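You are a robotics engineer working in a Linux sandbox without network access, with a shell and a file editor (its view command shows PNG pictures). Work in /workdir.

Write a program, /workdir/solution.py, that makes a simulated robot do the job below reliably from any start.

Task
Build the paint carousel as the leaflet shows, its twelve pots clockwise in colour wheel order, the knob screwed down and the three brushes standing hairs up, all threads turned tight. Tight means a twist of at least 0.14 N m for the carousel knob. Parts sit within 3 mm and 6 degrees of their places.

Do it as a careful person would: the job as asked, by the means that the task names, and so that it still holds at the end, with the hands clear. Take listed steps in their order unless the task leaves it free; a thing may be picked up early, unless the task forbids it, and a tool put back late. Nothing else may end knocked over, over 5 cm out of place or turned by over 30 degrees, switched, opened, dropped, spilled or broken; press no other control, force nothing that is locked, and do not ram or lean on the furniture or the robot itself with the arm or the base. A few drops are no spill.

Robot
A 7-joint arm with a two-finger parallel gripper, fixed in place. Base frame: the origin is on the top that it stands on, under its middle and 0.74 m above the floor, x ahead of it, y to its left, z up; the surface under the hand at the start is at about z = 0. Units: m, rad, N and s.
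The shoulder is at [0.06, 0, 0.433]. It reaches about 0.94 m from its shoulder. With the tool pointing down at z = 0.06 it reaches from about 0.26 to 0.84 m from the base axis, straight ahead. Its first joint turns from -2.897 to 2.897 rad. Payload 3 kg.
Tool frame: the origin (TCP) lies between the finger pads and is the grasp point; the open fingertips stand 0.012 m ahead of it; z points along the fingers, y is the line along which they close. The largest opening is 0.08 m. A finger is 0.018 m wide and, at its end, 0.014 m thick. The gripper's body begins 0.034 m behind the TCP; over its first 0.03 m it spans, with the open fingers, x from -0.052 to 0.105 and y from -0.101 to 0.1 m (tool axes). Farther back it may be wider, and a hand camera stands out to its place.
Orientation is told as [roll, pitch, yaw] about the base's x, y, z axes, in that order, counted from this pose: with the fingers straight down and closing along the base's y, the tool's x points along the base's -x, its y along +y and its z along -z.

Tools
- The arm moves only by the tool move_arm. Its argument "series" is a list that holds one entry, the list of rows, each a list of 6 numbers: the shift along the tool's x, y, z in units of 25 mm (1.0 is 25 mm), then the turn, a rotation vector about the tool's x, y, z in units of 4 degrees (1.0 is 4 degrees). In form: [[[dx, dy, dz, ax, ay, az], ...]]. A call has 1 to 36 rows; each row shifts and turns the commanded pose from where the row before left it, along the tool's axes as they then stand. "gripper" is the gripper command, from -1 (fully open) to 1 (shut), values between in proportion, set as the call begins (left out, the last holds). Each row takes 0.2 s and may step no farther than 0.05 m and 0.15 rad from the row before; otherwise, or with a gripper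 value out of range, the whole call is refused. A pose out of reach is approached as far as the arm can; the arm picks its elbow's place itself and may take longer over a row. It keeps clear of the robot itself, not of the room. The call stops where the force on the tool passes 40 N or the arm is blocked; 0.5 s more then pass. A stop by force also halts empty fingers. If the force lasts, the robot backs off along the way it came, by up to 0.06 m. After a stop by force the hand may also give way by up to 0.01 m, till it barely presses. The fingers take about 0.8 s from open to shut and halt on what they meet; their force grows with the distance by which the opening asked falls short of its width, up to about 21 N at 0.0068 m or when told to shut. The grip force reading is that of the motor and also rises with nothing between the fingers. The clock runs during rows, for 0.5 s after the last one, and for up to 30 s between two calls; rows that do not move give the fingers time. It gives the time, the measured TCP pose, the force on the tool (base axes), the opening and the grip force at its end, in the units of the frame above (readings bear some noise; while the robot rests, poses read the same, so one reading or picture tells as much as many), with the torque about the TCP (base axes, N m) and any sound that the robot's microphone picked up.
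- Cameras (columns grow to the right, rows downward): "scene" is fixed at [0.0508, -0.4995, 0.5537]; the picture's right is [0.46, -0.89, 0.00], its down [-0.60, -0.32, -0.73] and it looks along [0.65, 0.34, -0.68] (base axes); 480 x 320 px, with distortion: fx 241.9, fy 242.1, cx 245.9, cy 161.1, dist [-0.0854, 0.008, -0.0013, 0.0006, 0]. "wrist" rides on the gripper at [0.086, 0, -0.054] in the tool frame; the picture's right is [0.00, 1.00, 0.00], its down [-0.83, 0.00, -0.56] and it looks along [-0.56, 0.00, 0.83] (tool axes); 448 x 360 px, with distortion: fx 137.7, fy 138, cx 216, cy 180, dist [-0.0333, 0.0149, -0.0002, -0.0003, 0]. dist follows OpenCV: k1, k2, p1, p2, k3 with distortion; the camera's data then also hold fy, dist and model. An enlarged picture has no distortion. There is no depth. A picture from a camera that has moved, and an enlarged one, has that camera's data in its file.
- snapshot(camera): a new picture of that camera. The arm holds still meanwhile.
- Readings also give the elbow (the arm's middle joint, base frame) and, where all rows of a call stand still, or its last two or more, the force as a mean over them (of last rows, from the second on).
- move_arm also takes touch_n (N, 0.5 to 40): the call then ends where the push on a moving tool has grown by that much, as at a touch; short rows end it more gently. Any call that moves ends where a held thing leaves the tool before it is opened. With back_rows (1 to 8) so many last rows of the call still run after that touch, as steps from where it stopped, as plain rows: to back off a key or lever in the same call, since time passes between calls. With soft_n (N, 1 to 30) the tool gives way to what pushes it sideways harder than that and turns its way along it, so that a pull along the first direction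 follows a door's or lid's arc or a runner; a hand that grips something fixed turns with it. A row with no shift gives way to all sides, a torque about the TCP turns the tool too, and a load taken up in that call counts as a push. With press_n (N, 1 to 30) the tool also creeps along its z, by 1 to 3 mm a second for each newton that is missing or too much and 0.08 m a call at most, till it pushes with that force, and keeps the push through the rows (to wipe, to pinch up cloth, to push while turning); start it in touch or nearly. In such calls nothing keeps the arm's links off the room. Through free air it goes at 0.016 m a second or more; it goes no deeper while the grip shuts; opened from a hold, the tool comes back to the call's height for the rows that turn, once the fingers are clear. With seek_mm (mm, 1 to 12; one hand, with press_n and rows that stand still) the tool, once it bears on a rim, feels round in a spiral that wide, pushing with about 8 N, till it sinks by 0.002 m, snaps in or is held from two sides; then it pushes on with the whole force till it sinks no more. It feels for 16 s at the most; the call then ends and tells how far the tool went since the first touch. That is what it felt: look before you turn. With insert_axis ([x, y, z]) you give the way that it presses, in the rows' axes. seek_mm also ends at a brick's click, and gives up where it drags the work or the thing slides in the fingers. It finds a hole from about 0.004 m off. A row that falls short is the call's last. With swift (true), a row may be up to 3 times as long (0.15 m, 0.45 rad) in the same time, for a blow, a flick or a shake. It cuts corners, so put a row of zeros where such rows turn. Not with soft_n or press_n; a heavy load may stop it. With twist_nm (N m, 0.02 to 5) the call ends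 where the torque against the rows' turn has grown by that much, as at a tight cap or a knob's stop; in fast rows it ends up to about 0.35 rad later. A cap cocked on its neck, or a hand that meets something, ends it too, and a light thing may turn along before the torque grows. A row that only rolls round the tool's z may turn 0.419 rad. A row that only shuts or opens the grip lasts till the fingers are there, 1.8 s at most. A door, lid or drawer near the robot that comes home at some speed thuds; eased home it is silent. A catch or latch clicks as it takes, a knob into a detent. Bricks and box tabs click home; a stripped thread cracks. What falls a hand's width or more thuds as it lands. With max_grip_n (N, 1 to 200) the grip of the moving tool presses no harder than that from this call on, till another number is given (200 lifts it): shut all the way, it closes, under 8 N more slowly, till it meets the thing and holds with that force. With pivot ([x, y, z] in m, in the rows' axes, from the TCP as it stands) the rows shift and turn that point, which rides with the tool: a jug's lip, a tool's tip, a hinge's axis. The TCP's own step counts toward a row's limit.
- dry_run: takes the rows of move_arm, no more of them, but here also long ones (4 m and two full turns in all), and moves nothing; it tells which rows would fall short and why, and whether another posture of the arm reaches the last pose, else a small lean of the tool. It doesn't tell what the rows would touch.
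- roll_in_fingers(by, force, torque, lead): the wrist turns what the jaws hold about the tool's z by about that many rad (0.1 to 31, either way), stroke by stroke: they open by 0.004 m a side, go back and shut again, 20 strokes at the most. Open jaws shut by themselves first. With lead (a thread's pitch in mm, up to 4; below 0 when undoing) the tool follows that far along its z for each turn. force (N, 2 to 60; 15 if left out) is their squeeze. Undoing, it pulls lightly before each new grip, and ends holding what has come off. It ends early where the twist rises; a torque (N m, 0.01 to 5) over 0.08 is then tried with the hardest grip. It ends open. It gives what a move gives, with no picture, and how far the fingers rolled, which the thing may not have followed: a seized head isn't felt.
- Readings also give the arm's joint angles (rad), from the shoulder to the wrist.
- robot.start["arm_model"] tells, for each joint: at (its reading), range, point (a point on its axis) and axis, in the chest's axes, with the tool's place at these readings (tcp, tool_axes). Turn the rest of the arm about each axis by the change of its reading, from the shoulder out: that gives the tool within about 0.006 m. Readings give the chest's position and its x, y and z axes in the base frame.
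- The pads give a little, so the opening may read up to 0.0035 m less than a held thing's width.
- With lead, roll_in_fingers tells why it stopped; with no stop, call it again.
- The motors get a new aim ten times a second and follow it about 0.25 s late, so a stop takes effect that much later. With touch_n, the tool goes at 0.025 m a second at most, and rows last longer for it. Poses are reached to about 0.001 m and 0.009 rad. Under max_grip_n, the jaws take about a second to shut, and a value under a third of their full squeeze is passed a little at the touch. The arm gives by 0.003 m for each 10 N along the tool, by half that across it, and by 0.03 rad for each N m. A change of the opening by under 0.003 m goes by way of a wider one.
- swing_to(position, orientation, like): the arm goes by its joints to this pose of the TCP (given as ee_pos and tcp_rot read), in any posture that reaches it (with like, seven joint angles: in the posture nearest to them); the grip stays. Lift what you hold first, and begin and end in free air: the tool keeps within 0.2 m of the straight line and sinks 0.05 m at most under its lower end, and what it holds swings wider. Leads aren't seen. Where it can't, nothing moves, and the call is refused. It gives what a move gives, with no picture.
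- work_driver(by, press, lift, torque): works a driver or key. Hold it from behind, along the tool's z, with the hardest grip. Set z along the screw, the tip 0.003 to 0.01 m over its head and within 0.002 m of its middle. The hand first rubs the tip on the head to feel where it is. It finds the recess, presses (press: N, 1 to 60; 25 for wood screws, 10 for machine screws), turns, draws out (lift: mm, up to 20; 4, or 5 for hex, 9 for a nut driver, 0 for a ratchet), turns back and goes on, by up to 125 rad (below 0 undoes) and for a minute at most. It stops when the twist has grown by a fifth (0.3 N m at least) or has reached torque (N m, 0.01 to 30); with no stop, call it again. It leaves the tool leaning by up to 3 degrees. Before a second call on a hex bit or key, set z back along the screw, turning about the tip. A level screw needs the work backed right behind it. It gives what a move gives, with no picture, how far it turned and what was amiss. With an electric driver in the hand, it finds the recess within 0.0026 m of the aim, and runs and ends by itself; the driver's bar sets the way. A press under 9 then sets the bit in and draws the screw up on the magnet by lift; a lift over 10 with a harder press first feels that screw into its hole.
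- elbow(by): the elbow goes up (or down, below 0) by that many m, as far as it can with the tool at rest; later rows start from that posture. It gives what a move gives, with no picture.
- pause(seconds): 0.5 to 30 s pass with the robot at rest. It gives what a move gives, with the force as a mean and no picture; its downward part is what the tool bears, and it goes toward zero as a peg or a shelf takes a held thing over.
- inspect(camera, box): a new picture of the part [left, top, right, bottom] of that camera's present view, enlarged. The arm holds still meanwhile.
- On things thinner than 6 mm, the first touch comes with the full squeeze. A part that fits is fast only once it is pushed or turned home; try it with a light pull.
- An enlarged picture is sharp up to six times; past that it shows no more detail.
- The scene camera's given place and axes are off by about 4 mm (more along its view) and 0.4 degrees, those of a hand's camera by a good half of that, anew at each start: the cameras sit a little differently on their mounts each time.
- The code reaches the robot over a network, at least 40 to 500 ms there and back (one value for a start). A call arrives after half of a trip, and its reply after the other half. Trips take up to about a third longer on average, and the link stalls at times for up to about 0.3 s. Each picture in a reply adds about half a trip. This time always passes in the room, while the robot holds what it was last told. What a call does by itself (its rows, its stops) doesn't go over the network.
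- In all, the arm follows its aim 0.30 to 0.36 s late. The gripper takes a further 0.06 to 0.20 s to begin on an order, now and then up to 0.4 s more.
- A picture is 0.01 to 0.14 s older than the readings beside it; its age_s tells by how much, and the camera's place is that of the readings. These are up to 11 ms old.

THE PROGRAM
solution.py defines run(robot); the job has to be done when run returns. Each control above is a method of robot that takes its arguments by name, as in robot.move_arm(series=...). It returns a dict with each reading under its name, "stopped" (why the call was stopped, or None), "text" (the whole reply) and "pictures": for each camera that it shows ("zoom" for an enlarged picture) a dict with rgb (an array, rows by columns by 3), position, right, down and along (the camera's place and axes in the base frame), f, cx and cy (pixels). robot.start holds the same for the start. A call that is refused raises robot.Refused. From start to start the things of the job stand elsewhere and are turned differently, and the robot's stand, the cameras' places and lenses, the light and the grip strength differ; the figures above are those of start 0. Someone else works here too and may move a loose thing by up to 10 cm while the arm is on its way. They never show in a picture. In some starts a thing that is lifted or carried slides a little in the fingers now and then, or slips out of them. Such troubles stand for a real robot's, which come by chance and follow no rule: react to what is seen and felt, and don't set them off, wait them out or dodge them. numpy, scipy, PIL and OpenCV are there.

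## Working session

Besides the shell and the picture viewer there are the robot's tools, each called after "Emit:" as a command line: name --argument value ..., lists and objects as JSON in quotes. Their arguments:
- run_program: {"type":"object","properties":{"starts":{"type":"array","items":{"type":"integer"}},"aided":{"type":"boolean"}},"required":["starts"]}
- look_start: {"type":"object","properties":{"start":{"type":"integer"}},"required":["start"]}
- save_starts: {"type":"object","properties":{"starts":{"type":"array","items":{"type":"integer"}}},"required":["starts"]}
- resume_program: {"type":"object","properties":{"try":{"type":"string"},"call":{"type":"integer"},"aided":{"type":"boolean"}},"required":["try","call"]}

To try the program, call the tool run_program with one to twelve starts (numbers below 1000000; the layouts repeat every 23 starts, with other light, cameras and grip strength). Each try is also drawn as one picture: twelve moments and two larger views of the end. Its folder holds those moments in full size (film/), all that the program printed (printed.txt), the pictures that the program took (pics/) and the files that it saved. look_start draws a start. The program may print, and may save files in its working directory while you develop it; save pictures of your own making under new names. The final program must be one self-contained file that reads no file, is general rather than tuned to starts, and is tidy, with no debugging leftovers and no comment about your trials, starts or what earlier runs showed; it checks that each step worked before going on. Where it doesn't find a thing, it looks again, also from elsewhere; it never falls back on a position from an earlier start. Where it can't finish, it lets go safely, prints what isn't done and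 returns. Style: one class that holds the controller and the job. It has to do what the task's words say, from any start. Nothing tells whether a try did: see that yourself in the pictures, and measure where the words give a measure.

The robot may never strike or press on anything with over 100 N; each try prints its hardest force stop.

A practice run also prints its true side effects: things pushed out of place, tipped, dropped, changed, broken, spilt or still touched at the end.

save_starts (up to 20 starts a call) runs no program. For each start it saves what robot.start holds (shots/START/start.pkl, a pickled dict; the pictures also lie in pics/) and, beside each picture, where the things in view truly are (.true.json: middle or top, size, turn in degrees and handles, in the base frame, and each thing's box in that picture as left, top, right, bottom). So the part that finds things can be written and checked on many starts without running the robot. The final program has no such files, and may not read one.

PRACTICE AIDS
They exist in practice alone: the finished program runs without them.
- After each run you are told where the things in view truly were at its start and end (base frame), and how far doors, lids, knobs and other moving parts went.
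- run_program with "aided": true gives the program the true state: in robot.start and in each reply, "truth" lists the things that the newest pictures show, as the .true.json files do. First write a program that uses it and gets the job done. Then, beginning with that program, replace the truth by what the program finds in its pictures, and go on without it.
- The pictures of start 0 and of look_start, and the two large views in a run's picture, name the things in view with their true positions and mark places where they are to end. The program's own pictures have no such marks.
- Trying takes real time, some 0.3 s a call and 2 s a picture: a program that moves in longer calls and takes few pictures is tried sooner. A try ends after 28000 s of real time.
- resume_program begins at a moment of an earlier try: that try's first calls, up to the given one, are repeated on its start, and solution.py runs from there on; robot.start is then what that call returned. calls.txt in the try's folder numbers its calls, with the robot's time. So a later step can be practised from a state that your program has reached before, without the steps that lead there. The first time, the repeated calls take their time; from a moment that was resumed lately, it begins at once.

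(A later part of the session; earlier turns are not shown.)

```bash
cd /workdir; cat src/30_sight.py; cat src/45_search.py
```

```text
    # ------------------------------------------------------------ seeing

    def make_view(self, picture):
        """A picture with its colours set by the table's, and what the hand hides in it."""
        rgb = picture["rgb"].astype(np.float32) + 1
        self.balance(rgb)
        axes = np.array([picture["right"], picture["down"], picture["along"]])
        view = Record(rgb=cv2.GaussianBlur(rgb * self.gain, (0, 0), .8), f=picture["f"],
                      centre=np.array([picture["cx"], picture["cy"]]),
                      position=np.array(picture["position"]),
                      axes=Rotation.from_matrix(axes).as_matrix())
        view.clear = np.zeros(rgb.shape[:2], np.uint8)
        view.clear[2:-2, 2:-2] = 1
        view.clear[np.arange(len(rgb)) > view.centre[1] + .72 * view.f] = 0
        tool = view.axes.T @ CAMERA_AXES
        fingers = (finger_points(self.opening) - CAMERA) @ tool.T + view.position
        for finger in np.split(fingers, 2):
            self.hide(view, finger, .0015 if self.lens.any() else .007)
        return view

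    def balance(self, rgb):
        """Follows the camera's exposure and cast by the colour of the green table."""
        pixels = rgb[::4, ::4].reshape(-1, 3)
        pixels = pixels[(pixels[:, 1] > 25) & (pixels.max(1) < 250)]
        tint = np.log(pixels[:, [0, 2]] / pixels[:, 1:2])
        if self.tint is None:
            green = tint[(tint[:, 0] < -.08) & (tint[:, 1] < 0) & (tint[:, 0] > -.7)]
            self.tint = np.median(green, 0)
        guess = self.tint
        for _ in range(3):
            table = np.linalg.norm(tint - guess, axis=1) < .1
            if table.sum() < rgb.size / 48 * .04:
                return
            guess = np.median(tint[table], 0)
        if np.linalg.norm(guess - self.tint) < .15:
            self.gain = TABLE_RGB / np.median(pixels[table], 0)

    def hide(self, view, points, margin=0.):
        """Marks the outline of these points as hidden in a view."""
        eye, axes = self.eye(view)
        depth = (points - eye) @ axes[2]
        if depth.min() > .005:
            hull = cv2.convexHull(np.int32(np.clip(self.project(view, points), -5000, 5000)))
            cv2.fillConvexPoly(view.clear, hull, 0)
            cv2.polylines(view.clear, [hull], True, 0, 1 + int(2 * margin * view.f / depth.mean()))

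    def eye(self, view, lens=None):
        """A view's true place and axes, given the camera's offset on its mount."""
        lens = self.lens if lens is None else lens
        return (view.position + lens[:3] @ view.axes,
                Rotation.from_rotvec(lens[3:]).as_matrix() @ view.axes)

    def project(self, view, points, lens=None):
        eye, axes = self.eye(view, lens)
        local = (points - eye) @ axes.T
        return local[..., :2] / np.maximum(local[..., 2:], 1e-3) * view.f + view.centre

    def chart(self, views, height, low, high, cell):
        """The views laid together on a level plane, as hue, saturation and value."""
        size = tuple(int(n) for n in np.ceil((np.asarray(high) - low) / cell))
        x, y = np.meshgrid(*[np.float32(low[k] + cell * np.arange(size[k])) for k in (0, 1)])
        total, weights = np.zeros(x.shape + (3,), np.float32), np.zeros_like(x)
        for view in views:
            eye, axes = self.eye(view)
            pinhole = np.array([[view.f, 0, view.centre[0]], [0, view.f, view.centre[1]], [0, 0, 1]])
            plane = axes @ np.c_[[cell, 0, 0], [0, cell, 0], np.r_[low, height] - eye]
            laid = cv2.warpPerspective(np.dstack([view.rgb, np.float32(view.clear)]), pinhole @ plane,
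                                       size, flags=cv2.INTER_LINEAR | cv2.WARP_INVERSE_MAP)
            dx, dy, dz = x - eye[0], y - eye[1], height - eye[2]
            ahead = dx * axes[2, 0] + dy * axes[2, 1] + dz * axes[2, 2] > 0
            weight = np.float32((laid[..., 3] > .99) * ahead * (view.f / (dx**2 + dy**2 + dz**2))**2)
            total += laid[..., :3] * weight[..., None]
            weights += weight
        seen = weights > 0
        rgb = np.where(seen[..., None], total / np.maximum(weights, 1e-6)[..., None], TABLE_RGB)
        return Record(rgb=rgb, hsv=cv2.cvtColor(rgb, cv2.COLOR_RGB2HSV), seen=seen, xy=np.dstack([x, y]))

    def map_room(self, views):
        """Finds the table's edges and the leaflet; the walls stand behind it and at the edge to its left."""
        chart = self.chart(views, 0, (-.7, -1.2), (1.3, 1.2), .004)
        green = cv2.morphologyEx(np.uint8(is_table(chart.rgb) & chart.seen), cv2.MORPH_OPEN, np.ones((7, 7)))
        _, labels, stats, _ = cv2.connectedComponentsWithStats(green)
        points = chart.xy[labels == 1 + np.argmax(stats[1:, cv2.CC_STAT_AREA])]
        centre, size, angle = cv2.minAreaRect(points)
        self.table = box_planes(np.array(centre), np.radians(angle), np.array(size) / 2, 0, 0)[2:]
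        self.bounds = points.min(0) - .02, points.max(0) + .02
        paper = colour_match(chart.hsv, ((0, 360), (0, .17), (125, 400))) * self.on_table(chart.xy, .02)
        paper = cv2.morphologyEx(np.uint8(paper > .5), cv2.MORPH_CLOSE, np.ones((5, 5)))
        paper = cv2.morphologyEx(paper, cv2.MORPH_OPEN, np.ones((3, 3)))
        _, labels, stats, _ = cv2.connectedComponentsWithStats(paper)
        sheet = chart.xy[labels == 1 + np.argmax(stats[1:, cv2.CC_STAT_AREA])]
        long_sides = self.table[int(size[0] > size[1])::2]
        rear = min(long_sides, key=lambda edge: edge[3] - edge[:2] @ sheet.mean(0))
        back, along = rear[:2], np.array([-rear[1], rear[0]])
        depth = sheet @ back
        front = np.percentile(depth, .5)
        ends = np.percentile(sheet[depth < front + .03] @ along, [.5, 99.5])
        self.leaflet = Record(middle=back * front + along * ends.mean(), back=back, along=along,
                              half=(LEAFLET.width + abs(LEAFLET.width - np.ptp(ends))) / 2)
        side = max(self.table, key=lambda edge: edge[:2] @ along)
        self.walls = [np.r_[back, 0, front + LEAFLET.depth], side]

    def on_table(self, xy, margin=0.):
        return (xy @ self.table[:, :2].T - self.table[:, 3] < -margin).all(-1)

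    def open_ground(self, xy):
        """Where on the table a loose thing can be."""
        offset = xy - self.leaflet.middle
        behind = ((offset @ self.leaflet.back > -.005)
                  & (np.abs(offset @ self.leaflet.along) < self.leaflet.half))
        under = ((xy > np.add(STAND.low[:2], .003)) & (xy < np.subtract(STAND.high[:2], .003))).all(-1)
        return self.on_table(xy, .005) & ~behind & ~under

    def find_rack(self, views):
        """Finds the brush rack, and with it the brushes that have not left it."""
        cell = .003
        chart = self.chart(views, RACK.top, *self.bounds, cell)
        match = colour_match(chart.hsv, RACK.colour)
        ground, best = self.open_ground(chart.xy), (0, None, None)
        grid = np.stack(np.meshgrid(*[np.arange(-32, 33) * cell] * 2), -1)
        for angle in np.radians(np.arange(0, 180, 4)):
            local = np.abs(grid @ np.c_[heading(angle), heading(angle + np.pi / 2)])
            inside = (local < [.066, .017]).all(-1)
            around = (local < [.088, .042]).all(-1) & (local > [.072, .027]).any(-1)
            kernel = np.float32(inside / inside.sum() - around / around.sum())
            _, score, _, (i, j) = cv2.minMaxLoc(cv2.filter2D(match, -1, kernel) * ground)
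            if score > best[0]:
                best = score, chart.xy[j, i].astype(float), angle
        score, xy, angle = best
        if score < .4 or self.rack and np.linalg.norm(xy - self.rack.xy) < .01:
            return
        if self.rack:
            angle = self.rack.angle + wrap(2 * (angle - self.rack.angle)) / 2
        self.rack = Record(xy=xy, angle=angle)
        for k, brush in enumerate(self.brushes):
            brush.home = xy + (k - 1) * RACK.pitch * heading(angle)
            if not brush.handled:
                brush.xy, brush.state = brush.home, "loose"

    def find_parts(self, views, parts, bounds=None, least=.25):
        """Shares the discs seen in these views out among standing parts: {name: xy} of those that show."""
        if not parts:
            return {}
        cell, charts, responses = .002, {}, []
        for part in parts:
            radius, height = part.shape.face
            height += part.z
            if height not in charts:
                charts[height] = self.chart(views, height, *(bounds or self.bounds), cell)
            chart = charts[height]
            responses.append(disc_response(colour_match(chart.hsv, part.colour), radius, cell))
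        ground = self.open_ground(chart.xy)
        if self.rack:
            rack = box_planes(self.rack.xy, self.rack.angle, RACK.half, 0, 0)[2:]
            ground &= (chart.xy @ rack[:, :2].T - rack[:, 3]).max(-1) > .004
        known = ("loose",) if parts[0].state == "mounted" else ("loose", "mounted")
        for other in self.parts.values():
            if other.state in known and all(other is not part for part in parts):
                ground &= np.linalg.norm(chart.xy - other.xy, axis=-1) > other.shape.face[0] + .005
        responses = np.array(responses) * ground
        spots = peaks(responses.max(0), len(parts) + 8, .034 / cell)
        spots = [(slice(max(j - 5, 0), j + 6), slice(max(i - 5, 0), i + 6)) for i, j in spots]
        scores = np.array([[response[spot].max() for spot in spots] for response in responses])
        found = {}
        for k, n in zip(*linear_sum_assignment(-scores)):
            if scores[k, n] > least:
                best = np.argmax(responses[k][spots[n]])
                found[parts[k].name] = chart.xy[spots[n]].reshape(-1, 2)[best].astype(float)
        return found

    def blobs(self, views, part, height, bounds, cell=.002):
        """Middles and long directions of the patches that have a part's colour, the likeliest first."""
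        chart, form = self.chart(views, height, *bounds, cell), part.shape
        colour = HANDLE.colour if part.kind == "brush" else part.colour
        mask = np.uint8((colour_match(chart.hsv, colour) > .5) & self.on_table(chart.xy))
        mask = cv2.morphologyEx(mask, cv2.MORPH_OPEN, np.ones((int(.004 / cell) | 1,) * 2))
        gap = int(min(form.height / 2, .024) / cell) | 1
        count, labels = cv2.connectedComponents(cv2.morphologyEx(mask, cv2.MORPH_CLOSE, np.ones((gap, gap))))
        found = []
        for label in range(1, count):
            points = chart.xy[labels == label].astype(float)
            share = len(points) * cell**2 / (form.radius * max(1.4 * form.height, 3 * form.radius))
            if .2 < share < 6:
                middle, long_axis = points.mean(0), np.linalg.eigh(np.cov(points.T))[1][:, 1]
                cost = abs(np.log(share)) + (0 if part.xy is None else 3 * np.linalg.norm(middle - part.xy))
                found.append(Record(xy=middle, angle=np.arctan2(*long_axis[::-1]), cost=cost))
        return sorted(found, key=lambda blob: blob.cost)

    # ------------------------------------------------------------ looking for parts

    def survey(self, radius=.35):
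        """Sweeps the camera over the table from high up."""
        def station(side):
            return np.r_[WAIST + radius * heading(side), .5, side, .08]

        self.follow(self.within_reach(self.line(self.pose, np.r_[self.tcp[:2], .44, self.pose[3:]]))[0])
        views = []
        for direction in (-1, 1):
            side = 0 if direction < 0 else .45
            while abs(side) < 1.9:
                if self.walls:
                    try:
                        self.travel(station(side))
                    except RuntimeError:
                        break
                elif not self.follow(self.arc(self.pose, station(side), .04)):
                    break
                for box in ([0, 0, 448, 360], [122, 0, 310, 151], [142, 118, 290, 237]):
                    views.append(self.make_view(self.robot.inspect(camera="wrist", box=box)["pictures"]["zoom"]))
                green = is_table(views[-3].rgb[60:225])
                if (green[:, 250:] if direction > 0 else green[:, :182]).mean() < .04:
                    break
                side += direction * .45
        return views

    def find_all(self, views):
        """Finds the rack and all parts as they stand before the work begins."""
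        self.rack = None
        for part in self.parts.values():
            part.state, part.xy = "lost", None
        self.find_rack(views)
        parts = [part for part in self.parts.values() if part.kind != "brush"]
        for large in (True, False):
            group = [part for part in parts if (part.shape.radius > .027) == large]
            for name, xy in self.find_parts(views, group).items():
                self.adopt(self.parts[name], self.sharpen(views, changed(self.parts[name], xy=xy)))

    def get_bearings(self, attempt):
        """Maps the table, calibrates the camera, and maps it again with the calibrated camera."""
        views = self.survey((.35, .42)[attempt % 2])
        self.map_room(views)
        self.find_all(views)
        if "lost" in (self.foot.state, self.parts["block"].state) or not self.rack:
            raise RuntimeError("the foot, the brush block or the rack was not found")
        self.calibrate()
        self.map_room(views)
        self.fit_leaflet(views)
        self.find_all(views)
        if self.foot.state == "loose":
            self.foot.state = "mounted"

    def sits(self, part, xy, z, tolerance=.0025):
        """Looks at a place from the side, if need be from two; True if the part stands there."""
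        form, turn = part.shape, self.pose[3] - bearing(self.pose)
        tolerance = .012 if part.kind == "brush" else tolerance
        for turn in (None, turn + (1.5 if turn < .8 else -1.5)):
            self.look_down(xy, z + form.height + .15 + form.radius / 2, 0, .12, turn)
            view = self.snap(np.r_[xy, z + form.face[1]], form.radius + .025)
            found = self.locate([view], [changed(part, xy=xy, z=z, tilt=0.)], tolerance + .004)
            if found and np.linalg.norm(found.xy - xy) < tolerance:
                return True
        return False

    def floors(self, part, xy):
        """The heights at which a part may rest at a place."""
        away = np.linalg.norm(xy - self.foot.xy)
        if self.parts["turntable"].state == "mounted" and away < SHAPES["turntable"].radius:
            return [POCKETS.rim, POCKETS.floor]
        if away < self.foot.shape.radius:
            return [.012, .018]
        return sorted({0., part.shape.rest})

    def examine(self, part, xy):
        """Looks at a patch of a part's colour from above and from the side; True if it is that part."""
        form, floors, views = part.shape, self.floors(part, xy), []
        level, size = floors[0] + min(form.radius, form.height / 2), max(form.radius, form.height * .6) + .025
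        for back, lean in ((0, .35), (.11, 0)):
            self.look_down(xy, level + .12 + size, lean, back)
            views.append(self.snap(np.r_[xy, level], size))
            self.hide_others(views[-1], part)
            if not back:
                blobs = self.blobs(views, changed(part, xy=xy), level, (xy - size, xy + size), .001)
                if not blobs:
                    return False
                xy = blobs[0].xy
        facings = blobs[0].angle + np.arange(24) * np.pi / 12
        if part.kind == "brush":
            stances = [(tilt, facing) for tilt in (1.57, 1.4, 1.25, 1.1) for facing in facings[::12]]
            shift = (form.height - HANDLE.length) / 2
        else:
            stances, shift = [(0., 0.)] + [(np.pi / 2, facing) for facing in facings if form.height > form.radius], 0
            stances += [(np.pi, 0.)] * (part.kind == "knob")
        found = self.locate(views, [changed(part, xy=xy + shift * np.sin(tilt) * heading(facing), z=z, tilt=tilt,
                                            facing=facing) for tilt, facing in stances for z in floors], .012, True)
        if found:
            if form.printed and not found.tilt and self.face_is_blank(views[0], found):
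                found.tilt = np.pi
            self.adopt(part, found)
        return bool(found)

    def face_is_blank(self, view, part):
        radius, height = part.shape.face
        face = np.vstack([circle([*part.xy, part.z + height], radius * share, np.arange(60) * np.pi / 30)
                          for share in np.linspace(.35, .8, 8)])
        shades = cv2.remap(view.rgb.sum(2), np.float32(self.project(view, face))[None], None, cv2.INTER_LINEAR)
        return np.mean(np.abs(np.log(shades / np.median(shades))) > .2) < .03

    def find(self, part):
        """Looks for a lost part: where it may have settled, round its last place, then all over the table."""
        near = part.xy
        for xy, z, state in self.berths(part) if near is not None else ():
            if np.linalg.norm(xy - near) < .03 and self.sits(part, xy, z):
                self.adopt(part, changed(part, xy=xy, z=z, tilt=0.))
                part.state = state
                return
        for attempt in range(2 * (near is None), 4):
            if attempt < 2:
                self.look_down(near, .33, .35 * (1 - attempt), .12 * attempt, (None, 2.5)[attempt])
                views = [self.snap(), self.snap(np.r_[near, 0], .17)]
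            else:
                views = self.survey((.35, .45)[attempt - 2])
            if part.kind == "brush":
                self.find_rack(views)
                if part.state != "lost":
                    return
            for view in views:
                self.hide_others(view, part)
            for blob in self.blobs(views, part, min(part.shape.radius, .02), self.bounds)[:4]:
                if self.examine(part, blob.xy):
                    return
        raise RuntimeError(f"the {part.name} is nowhere to be seen")

    def berths(self, part):
        """The holes and pegs that a part can drop into or onto: (xy, z, the state it then has)."""
        places = [] if part.home is None else [(part.home, part.shape.rest, "loose")]
        if part.kind == "brush" and self.holes is not None:
            places += [(xy, BRUSH_HOLES.floor, "mounted") for xy in self.holes]
        elif part.kind == "pot" and self.pockets is not None:
            places.append((self.pockets[list(WHEEL).index(part.name)], POCKETS.floor, "mounted"))
        elif part.kind in SEATS and part.kind != "knob":
            places.append((self.foot.xy, SEATS[part.kind], "mounted"))
        return places
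```

```bash
cd /workdir; cat src/40_measure.py
```

```text
    # ------------------------------------------------------------ measuring

    def snap(self, points=None, margin=0.):
        """A wrist picture, enlarged about these points and a margin round them, or of the whole view."""
        size, optics = np.array([448, 360]), self.optics
        low, half = np.zeros(2), size / 2
        if points is not None:
            local = ((np.atleast_2d(points) - self.tcp) @ self.axes - CAMERA) @ CAMERA_AXES.T
            depth = np.maximum(local[:, 2:], .02)
            pixels = local[:, :2] / depth * optics["f"] + [optics["cx"], optics["cy"]]
            room = margin * np.linalg.norm(local, axis=1, keepdims=True) / depth**2 * optics["f"]
            first, last = np.clip((pixels - room).min(0), 0, size), np.clip((pixels + room).max(0), 0, size)
            half = size / 2 * np.clip(((last - first) / size).max(), 1 / 6, 1)
            low = np.clip((first + last) / 2 - half, 0, size - 2 * half)
        box = [int(round(edge)) for edge in (*low, *(low + 2 * half))]
        return self.make_view(self.robot.inspect(camera="wrist", box=box)["pictures"]["zoom"])

    def edges(self, view, points, tangents, reach, lens=None):
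        """The strongest edge across the outline near each point: pixels, normals, weights."""
        pixels = self.project(view, points, lens)
        along = self.project(view, points + 1e-4 * tangents, lens) - pixels
        along /= np.linalg.norm(along, axis=1, keepdims=True) + 1e-12
        normals = np.c_[along[:, 1], -along[:, 0]]
        steps = np.arange(-reach - 1, reach + 1.01, .5)
        profile = 0
        for shift in (-1, 0, 1):
            where = np.float32(pixels[:, None] + shift * along[:, None] + steps[:, None] * normals[:, None])
            profile += cv2.remap(view.rgb, where[..., 0], where[..., 1], cv2.INTER_LINEAR,
                                 borderMode=cv2.BORDER_REPLICATE) / 3
        slope = np.linalg.norm(profile[:, 2:] - profile[:, :-2], axis=2) / (profile[:, 1:-1].mean(2) + 60)
        steps, rows = steps[1:-1], np.arange(len(points))
        best = 1 + np.argmax((slope * np.exp(-.5 * (steps / reach)**2))[:, 1:-1], 1)
        before, peak, after = (slope[rows, best + k] for k in (-1, 0, 1))
        offsets = steps[best] + .5 * np.clip(.5 * (before - after) / np.minimum(before - 2 * peak + after, -1e-9), -1, 1)
        index = np.int32(np.clip(pixels.round(), 0, np.array(view.clear.shape[::-1]) - 1))
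        visible = view.clear[index[:, 1], index[:, 0]] > 0
        weights = visible * (peak >= before) * (peak >= after) * np.minimum(peak / .05, 1)
        return Record(pixels=pixels + offsets[:, None] * normals, normals=normals, weights=weights,
                      offsets=offsets, visible=visible)

    def edge_score(self, view, points, tangents, width):
        """How strongly the picture changes across each of many outlines, 0 to 1."""
        pixels = self.project(view, points)
        along = self.project(view, points + 1e-4 * tangents) - pixels
        across = along[..., ::-1] * [1, -1] / (np.linalg.norm(along, axis=-1, keepdims=True) + 1e-12)
        width = max(1., width * view.f / np.linalg.norm(points.mean((0, 1)) - view.position))
        rgb = cv2.GaussianBlur(view.rgb, (0, 0), width / 2)
        left, right = (cv2.remap(rgb, np.float32(pixels + side * across), None, cv2.INTER_LINEAR,
                                 borderMode=cv2.BORDER_REPLICATE) for side in (-width, width))
        slope = np.linalg.norm(left - right, axis=-1) / ((left + right).mean(-1) / 2 + 60)
        visible = cv2.remap(view.clear, np.float32(pixels), None, cv2.INTER_NEAREST)
        return (np.tanh(slope / .25) * visible).sum(-1) / np.maximum(visible.sum(-1), .6 * points.shape[1])

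    def fit(self, views, outlines, place, guess, reaches=(.002, .001, .0005), spread=None, free_lens=False):
        """Moves an outline onto the edges in the views.

        place(x) gives the outline's turn and shift for the unknowns x; with free_lens the last
        six of them are the camera's offset.  spread holds them near the guess.  Returns x and
        the share of the visible outline that lies on an edge.
        """
        x = guess = np.array(guess, float)

        def lens(x):
            return x[-6:] if free_lens else self.lens

        def posed(x):
            turn, shift = place(x)
            return [(points @ turn.T + shift, tangents @ turn.T) for points, tangents in outlines]

        def find(x, reach):
            return [self.edges(view, points, tangents, max(2., round(reach * scale)), lens(x))
                    for view, (points, tangents), scale in zip(views, posed(x), scales)]

        def misses(x):
            rows = [((self.project(view, points, lens(x)) - edge.pixels) * edge.normals).sum(1) * edge.weights
                    for view, (points, _), edge in zip(views, posed(x), found)]
            return np.concatenate(rows + ([] if spread is None else [(x - guess) / spread]))

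        scales = [view.f / np.linalg.norm(points.mean(0) - view.position)
                  for view, (points, _) in zip(views, posed(x))]
        for reach in reaches:
            found = find(x, reach)
            x = least_squares(misses, x, loss="cauchy", x_scale=1e-3, max_nfev=12,
                              f_scale=max(.6, reach * np.mean(scales) / 4)).x
        support = [np.sum(edge.weights * (np.abs(edge.offsets) < max(1.2, .0005 * scale)))
                   / max(edge.visible.sum(), 20) for edge, scale in zip(find(x, .001), scales)]
        return x, min(support)

    def colour_share(self, view, part, turn, shifts):
        """For each shift of a part, how much of its upper side shows the part's colour there."""
        form, up, colour = part.shape, turn[2], part.colour
        if abs(up[2]) > (.99 if part.kind == "brush" else .7):
            patch = np.vstack([circle([0, 0, form.face[1] * (up[2] > 0)], form.face[0] * share,
                                      np.arange(count) * 2 * np.pi / count) for share, count in ((.5, 8), (.8, 16))])
        else:
            length, colour = (HANDLE.length, HANDLE.colour) if part.kind == "brush" else (form.height, colour)
            patch = np.vstack([circle([0, 0, z], form.grip[0], np.arctan2(up[1], up[0]) + np.array([-.5, 0, .5]))
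                               for z in length * np.array([.06, .12, .3, .5, .7, .78, .86, .94])])
        pixels = np.float32(self.project(view, shifts[:, None] + patch @ turn.T))
        match = colour_match(cv2.cvtColor(view.rgb, cv2.COLOR_RGB2HSV), colour)
        match, visible = (cv2.remap(layer, pixels, None, cv2.INTER_NEAREST) for layer in (match, view.clear))
        return (match * visible).sum(1) / np.maximum(visible.sum(1), 10)

    def outline_in(self, view, part):
        """A part's outline in a view, in its own frame; of a standing brush, the upper end alone."""
        turn, shift = part_frame(part)
        points, tangents = outline(part.shape, (self.eye(view)[0] - shift) @ turn)
        shown = points[:, 2] >= (.08 if part.kind == "brush" and not part.tilt else -1)
        return points[shown], tangents[shown]

    def slide_onto(self, views, part, window):
        """The part, shifted within a window to where edges and colour fit it best, with that score."""
        turn, shift = part_frame(part)
        steps = np.mgrid[-window:window:21j, -window:window:21j, :1].reshape(3, -1).T
        scores = 1
        for view in views:
            points, tangents = self.outline_in(view, part)
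            colour = self.colour_share(view, part, turn, shift + steps)
            scores *= (colour > .3) * np.minimum(colour, .8) * self.edge_score(
                view, points @ turn.T + (shift + steps)[:, None], tangents @ turn.T, window / 10)
        return changed(part, xy=part.xy + steps[np.argmax(scores), :2], score=scores.max())

    def fit_part(self, views, part, reach, free):
        """The part as it best meets the edges, with its support; unless free, height and tilt are kept."""
        form, (turn, shift) = part.shape, part_frame(part)
        half = np.array([0, 0, form.height / 2])

        def place(x):
            turned = Rotation.from_rotvec(x[3:]).as_matrix() @ turn
            return turned, shift + turn @ half + x[:3] - turned @ half

        spread = [1, 1, .001, .03, .03, .03] if free else [1, 1, 1e-7, 1e-6, 1e-6, .05 if part.tilt else 1e-6]
        x, support = self.fit(views, [self.outline_in(view, part) for view in views], place, np.zeros(6),
                              (reach,) * (1 + 2 * free) + (.001, .0005), spread)
        turned, moved = place(x)
        found = changed(part, xy=part.xy + x[:2], facing=np.arctan2(turned[1, 2], turned[0, 2]), score=support)
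        if free:
            tilt = np.arccos(turned[2, 2].clip(-1, 1))
            z = moved[2] - stance(form, found.xy, 0, tilt)[1][2]
            square = round(tilt / (np.pi / 2)) * np.pi / 2
            found.tilt = square if abs(tilt - square) * max(form.radius, form.height / 2) < .002 else tilt
            found.z = part.z if z < part.z + .003 else z
        return found

    def locate(self, views, guesses, window=.012, free=False):
        """The best of some guesses at how a part stands or lies, made exact; None if none shows."""
        guesses = sorted((self.slide_onto(views, guess, window) for guess in guesses), key=lambda guess: -guess.score)
        found = [self.fit_part(views, guess, max(window / 8, .0015), free) for guess in guesses[:6] if guess.score > 0]
        return max((part for part in found if part.score > .35), key=lambda part: part.score, default=None)

    @staticmethod
    def adopt(part, found):
        """Takes a measured place as the part's own."""
        part.xy, part.z, part.tilt, part.facing, part.state = found.xy, found.z, found.tilt, found.facing, "loose"
        if part.z == part.shape.rest > 0 and not part.tilt:
            part.home = part.xy

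    def sharpen(self, views, part):
        """The part as measured in the view that shows it best."""
        def quality(view):
            point = np.r_[part.xy, part.shape.face[1]]
            column, row = np.int32(self.project(view, point))
            shown = 0 <= row < len(view.clear) and 0 <= column < view.clear.shape[1] and view.clear[row, column]
            return shown * view.f / np.linalg.norm(point - view.position)**3

        return part.kind != "foot" and self.locate([max(views, key=quality)], [part]) or part

    def calibrate(self):
        """Finds the camera's offset on its mount from views all round the brush block."""
        block, views, places = self.parts["block"], [], []
        for k, turn in enumerate(np.linspace(-1.5, 3.2, 6)):
            lean, height, back = (.35, .17, 0) if k % 2 else (0, .27, .1)
            try:
                self.look_down(block.xy, height, lean, back, turn)
            except RuntimeError:
                continue
            view = self.snap(np.r_[block.xy, .04], .05)
            rough = self.find_parts([view], [block], (block.xy - .07, block.xy + .07))
            found = rough and self.locate([view], [changed(block, xy=rough["block"])])
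            if found:
                views.append(view)
                places.append(found.xy)
        if len(views) < 4:
            raise RuntimeError("the brush block was not seen from enough sides")
        rim = ring_outline([[0, 0, block.shape.height]], block.shape.radius)
        x, support = self.fit(views, [rim] * len(views), lambda x: (np.eye(3), np.r_[x[:2], 0]),
                              np.r_[np.mean(places, 0), self.lens],
                              (.012, .008, .005, .003, .002, .001, .0005, .0005),
                              np.r_[1, 1, [.004] * 3, [.006] * 3], free_lens=True)
        if support < .6:
            raise RuntimeError("the views of the brush block disagree")
        block.xy, self.lens = x[:2], x[2:]

    def fit_leaflet(self, views):
        """Fits the leaflet's lower and side edges exactly, and sets the wall behind it."""
        sheet = self.leaflet
        along, up = np.r_[sheet.along, 0], np.r_[LEAFLET.run * sheet.back, LEAFLET.top]
        steps = np.linspace(.04, .96, 40)[:, None]
        shown = joined(((steps - .5) * LEAFLET.width * along, np.tile(along, (40, 1))),
                       *[(side * LEAFLET.width * along + steps * up, np.tile(up, (40, 1))) for side in (-.5, .5)])

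        def place(x):
            return turn_z(x[2]), np.r_[sheet.middle + x[0] * sheet.back + x[1] * sheet.along, 0]

        views = sorted(views, key=lambda view: np.linalg.norm(view.position[:2] - sheet.middle))[:12]
        starts = np.mgrid[-.012:.0121:.004, -.06:.0601:.004, :1].reshape(3, -1).T
        points = shown[0] + np.array([place(x)[1] for x in starts])[:, None]
        best = starts[np.argmax(sum(self.edge_score(view, points, shown[1], .004) for view in views))]
        x, _ = self.fit(views, [shown] * len(views), place, best, (.008, .005, .003, .002), (.01, .01, .02))
        turn, shift = place(x)
        self.leaflet = Record(middle=shift[:2], back=turn[:2, :2] @ sheet.back, along=turn[:2, :2] @ sheet.along,
                              half=LEAFLET.width / 2 + .002)
        self.walls[0] = np.r_[self.leaflet.back, 0, self.leaflet.back @ shift[:2] + LEAFLET.depth]

    def follow_moves(self):
        """Looks round, and goes after any standing part that seems moved; True if the hand did go."""
        view = self.snap()
        self.hide_tall(view)
        middle, went = view.position[:2], False
        near = [part for part in self.standing() if np.linalg.norm(part.xy - middle) < .4 and part.z < .02]
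        for name, xy in self.find_parts([view], near, (middle - .3, middle + .3), .6).items():
            part = self.parts[name]
            if (.015 < np.linalg.norm(xy - part.xy) < .15
                    and self.colour_share(view, part, np.eye(3), np.r_[part.xy, part.z][None]) < .3):
                self.look_down(xy, .3)
                close = self.snap(np.r_[xy, part.z], part.shape.radius + .05)
                self.hide_tall(close)
                self.adopt(part, self.locate([close], [changed(part, xy=xy)], .024) or part)
                went = True
        return went

    def hide_tall(self, view):
        """Hides the stand, the held part and the growing carousel in a view."""
        self.hide(view, box_skin(STAND.low, STAND.high, 1))
        if self.held:
            self.hide(view, self.load() @ self.axes.T + self.tcp, .002)
        for part in self.parts.values():
            if part.state == "mounted":
                self.hide_part(view, part)

    def hide_part(self, view, part, above=-1.):
        """Hides those pieces of a part that reach above a height."""
        turn, shift = part_frame(part)
        for radius, z0, z1 in part.shape.solids:
            points = ring_outline([[0, 0, z0], [0, 0, z1]], radius + .002)[0] @ turn.T + shift
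            if points[:, 2].max() > above:
                self.hide(view, points)

    def hide_others(self, view, part):
        """Hides all that is known, bar one part and the broad discs that it may lie on."""
        sheet = self.leaflet
        self.hide(view, box_skin(STAND.low, STAND.high, 1))
        self.hide(view, np.array([[*sheet.middle + side * sheet.half * sheet.along + up * LEAFLET.run * sheet.back,
                                   up * LEAFLET.top] for side in (-1, 1) for up in (0, 1)]))
        for other in self.parts.values():
            if other.state in ("loose", "mounted") and other is not part:
                self.hide_part(view, other, {"foot": .03, "turntable": other.z + .02}.get(other.kind, -1.))

    def measure_post(self):
        """Finds the post from above, by its tip while that shows, and what now lies around it."""
        foot, block = self.foot, self.parts["block"]
        base = self.parts["turntable"] if self.parts["turntable"].state == "mounted" else foot
        self.look_down(foot.xy, .3)
        if self.follow_moves():
            self.look_down(foot.xy, .3)
        found = self.find_parts([self.snap(np.r_[foot.xy, 0], .24)], [base], (foot.xy - .27, foot.xy + .27))
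        if not found:
            raise RuntimeError(f"the {base.name} is not where it was")
        if np.linalg.norm(found[base.name] - foot.xy) > .012:
            self.set_post(found[base.name])
            self.look_down(foot.xy, .3)
        marks = [(block.shape.radius, BRUSH_HOLES.rim)] if block.state == "mounted" else foot.shape.marks
        view = self.snap(np.r_[foot.xy, POST.top], marks[-1][0] + .016)
        points, tangents = joined(*[ring_outline([[0, 0, z]], radius) for radius, z in marks])
        shifts = np.mgrid[-.014:.014:.0005, -.014:.014:.0005, :1].reshape(3, -1).T + np.r_[foot.xy, 0]
        rough = shifts[np.argmax(self.edge_score(view, points + shifts[:, None], tangents, .0005))]
        xy, support = self.fit([view], [(points, tangents)], lambda x: (np.eye(3), np.r_[x, 0]), rough[:2],
                               (.0005, .0005))
        if support < .5:
            raise RuntimeError("the post does not show")
        self.set_post(xy)

    def set_post(self, xy):
        shift = xy - self.foot.xy
        for part in self.parts.values():
            if part.state == "mounted":
                part.xy = part.xy + shift

    def measure_part(self, part):
        """Measures a part afresh from where the hand waits over it."""
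        turn, shift = part_frame(part)
        points = skin(part.shape) @ turn.T + shift
        view = self.snap(points[points[:, 2] > points[:, 2].max() - .07], .016)
        if part.z < .02:
            self.hide_tall(view)
        found = self.locate([view], [part])
        if found is None:
            part.state = "lost"
            raise RuntimeError(f"the {part.name} is not where it was")
        self.adopt(part, found)

    def view_held(self):
        """An enlarged picture of the held part, and a rule that gives its turn and shift for a hold."""
        part = self.held
        core = np.linalg.norm(skin(part.shape)[:, :2], axis=1) < .05
        view = self.snap(self.load()[core] @ self.axes.T + self.tcp, .006 if part.kind == "brush" else .009)
        tool = view.axes.T @ CAMERA_AXES
        tcp, tool = view.position - tool @ CAMERA, self.axes

        def place(x):
            turn = tool @ tool_axes(0., x[3]).T
            return turn, tcp - turn @ x[:3]

        return view, place

    def learn_hold(self, resting):
        """Finds where a freshly gripped part is in the hand, and where exactly its edges show.

        While it still rests on something, its height and tilt are known.
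        """
        view, place = self.view_held()
        hold, (eye, axes) = self.hold, self.eye(view)
        x = np.r_[hold.offset, hold.lean]
        for _ in range(1 if resting else 2):
            turn, shift = place(x)
            points, tangents = outline(self.held.shape, (eye - shift) @ turn)
            if resting:
                level = np.abs([np.cos(hold.tilt), .3, np.sin(hold.tilt), 0])
                x, support = self.fit([view], [(points, tangents)], place, x, (.0015, .001, .0005),
                                      .001 * level + 1e-6)
            else:
                x, support = self.search_hold(view, place, (points, tangents), x)
        if support < .3:
            raise RuntimeError(f"the {self.held.name} does not sit properly in the hand")
        turn, shift = place(x)
        points = points @ turn.T + shift
        depth = (points - eye) @ axes[2] / view.f
        edge = self.edges(view, points, tangents @ turn.T, max(2., round(.0006 / depth.mean())))
        points += (edge.offsets * depth)[:, None] * edge.normals @ axes[:2]
        self.hold = changed(hold, offset=x[:3], lean=x[3],
                            outline=(((points - shift) @ turn)[edge.weights > .5], tangents[edge.weights > .5]))

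    def search_hold(self, view, place, shown, start):
        """The offset and lean, near a start, at which the held part's outline meets its edges; and the support."""
        tilt = .4 * (self.held.kind in ("pot", "brush", "turntable"))
        step = .025 if self.held.kind == "brush" else .08
        changes = np.mgrid[-.009:.0121:.001, :1, -.004:.0121:.002, -tilt:tilt + .01:step].reshape(4, -1).T
        turns, shifts = map(np.array, zip(*map(place, start + changes)))
        turns = turns.transpose(0, 2, 1)
        scores = self.edge_score(view, shown[0] @ turns + shifts[:, None], shown[1] @ turns, .0007)
        scores -= .15 * np.abs(changes[:, 3])
        fits = [self.fit([view], [shown], place, start + change, (.001, .0005, .0005),
                         spread=(.003, .0003, .001, .01 if tilt else 1e-4))
                for change in changes[np.argsort(-scores)[:5]]]
        return max(fits, key=lambda fit: fit[1] - .5 * abs(fit[0][3] - start[3]))

    def measure_hold(self):
        """Measures how the held part now sits between the fingers; True if it has slid."""
        view, place = self.view_held()
        start = np.r_[self.hold.offset, self.hold.lean]
        x, support = self.fit([view], [self.hold.outline], place, start, (.0005,), (1, 1, 1e-7, 1e-6))
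        if support > .7 and np.linalg.norm(x - start) < .0005:
            return False
        x, support = self.search_hold(view, place, self.hold.outline, start)
        if support < .4:
            raise RuntimeError(f"the {self.held.name} does not sit properly in the hand")
        self.hold = changed(self.hold, offset=x[:3], lean=x[3])
        return np.linalg.norm((x - start) * [1, 1, 1, self.held.shape.height / 2]) > .0007

    def fit_turned(self, view, shown, period):
        """The turn about the post at which an outline centred on it best meets the edges."""
        angles = np.arange(0, period, .0005 / np.linalg.norm(shown[0][:, :2], axis=1).mean())
        turns = np.array([turn_z(angle).T for angle in angles])
        return angles[np.argmax(self.edge_score(view, shown[0] @ turns + np.r_[self.foot.xy, 0],
                                                shown[1] @ turns, .0012))]

    def read_wheel(self):
        """Looks down on the turntable: finds its pockets, and which pots sit in theirs."""
        self.look_down(self.foot.xy, .3)
        view = self.snap(np.r_[self.foot.xy, .06], .135)
        top, steps = POCKETS.floor + .046, -np.arange(12) * np.pi / 6
        chart = self.chart([view], top, self.foot.xy - .14, self.foot.xy + .14, .001)
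        angles = np.radians(np.arange(360))
        cells = np.int32((.14 + POCKETS.ring * heading(angles)) / .001)
        shows = np.array([disc_response(colour_match(chart.hsv, pot.colour), .017, .001)[cells[:, 1], cells[:, 0]]
                          for pot in self.pots])
        mounted = np.array([pot.state == "mounted" for pot in self.pots])
        if mounted.any():
            total = sum(np.roll(shows[k], 30 * k) for k in np.flatnonzero(mounted))
            angle = angles[np.argmax(total)]
        else:
            pockets = ring_outline(circle([0, 0, POCKETS.rim], POCKETS.ring, steps), POCKETS.radius)
            angle = self.fit_turned(view, pockets, np.pi / 6) + steps
            angle = angle[np.argmax(heading(angle) @ self.leaflet.back)]
        seated = mounted & (shows[np.arange(12), np.int32(np.degrees(angle + steps).round()) % 360] > .3)
        centres = circle([0, 0, 0], POCKETS.ring, steps)
        shown = joined(*[ring_outline([centre + [0, 0, top if full else POCKETS.rim]],
                                      .0165 if full else POCKETS.radius) for centre, full in zip(centres, seated)])
        x, support = self.fit([view], [shown], lambda x: (turn_z(x[2]), np.r_[x[:2], 0]),
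                              np.r_[self.foot.xy, angle], (.003, .002, .001, .001))
        if support < .3 or np.linalg.norm(x[:2] - self.foot.xy) > .004:
            raise RuntimeError("the turntable's pockets do not show")
        self.pockets = x[:2] + POCKETS.ring * heading(x[2] + steps)
        for k in np.flatnonzero(mounted):
            self.pots[k].xy, self.pots[k].state = self.pockets[k], "mounted" if seated[k] else "lost"

    def read_block(self):
        """Looks down on the mounted block and finds its empty brush holes."""
        self.look_down(self.foot.xy, .3)
        view = self.snap(np.r_[self.foot.xy, BRUSH_HOLES.rim], .04)
        for brush in self.brushes:
            if brush.state == "mounted":
                self.hide_part(view, brush)
        steps = np.arange(3) * 2 * np.pi / 3
        holes = ring_outline(circle([0, 0, BRUSH_HOLES.rim], BRUSH_HOLES.ring, steps), BRUSH_HOLES.radius)
        angle = self.fit_turned(view, holes, 2 * np.pi / 3)
        shown = joined(holes, ring_outline([[0, 0, BRUSH_HOLES.rim]], SHAPES["block"].radius))
        x, support = self.fit([view], [shown], lambda x: (turn_z(x[2]), np.r_[x[:2], 0]),
                              np.r_[self.foot.xy, angle])
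        if support < .4 or np.linalg.norm(x[:2] - self.foot.xy) > .003:
            raise RuntimeError("the block's holes do not show")
        self.holes = [xy for xy in x[:2] + BRUSH_HOLES.ring * heading(x[2] + steps)
                      if all(np.linalg.norm(xy - brush.xy) > .015 for brush in self.brushes if brush.state == "mounted")]
```

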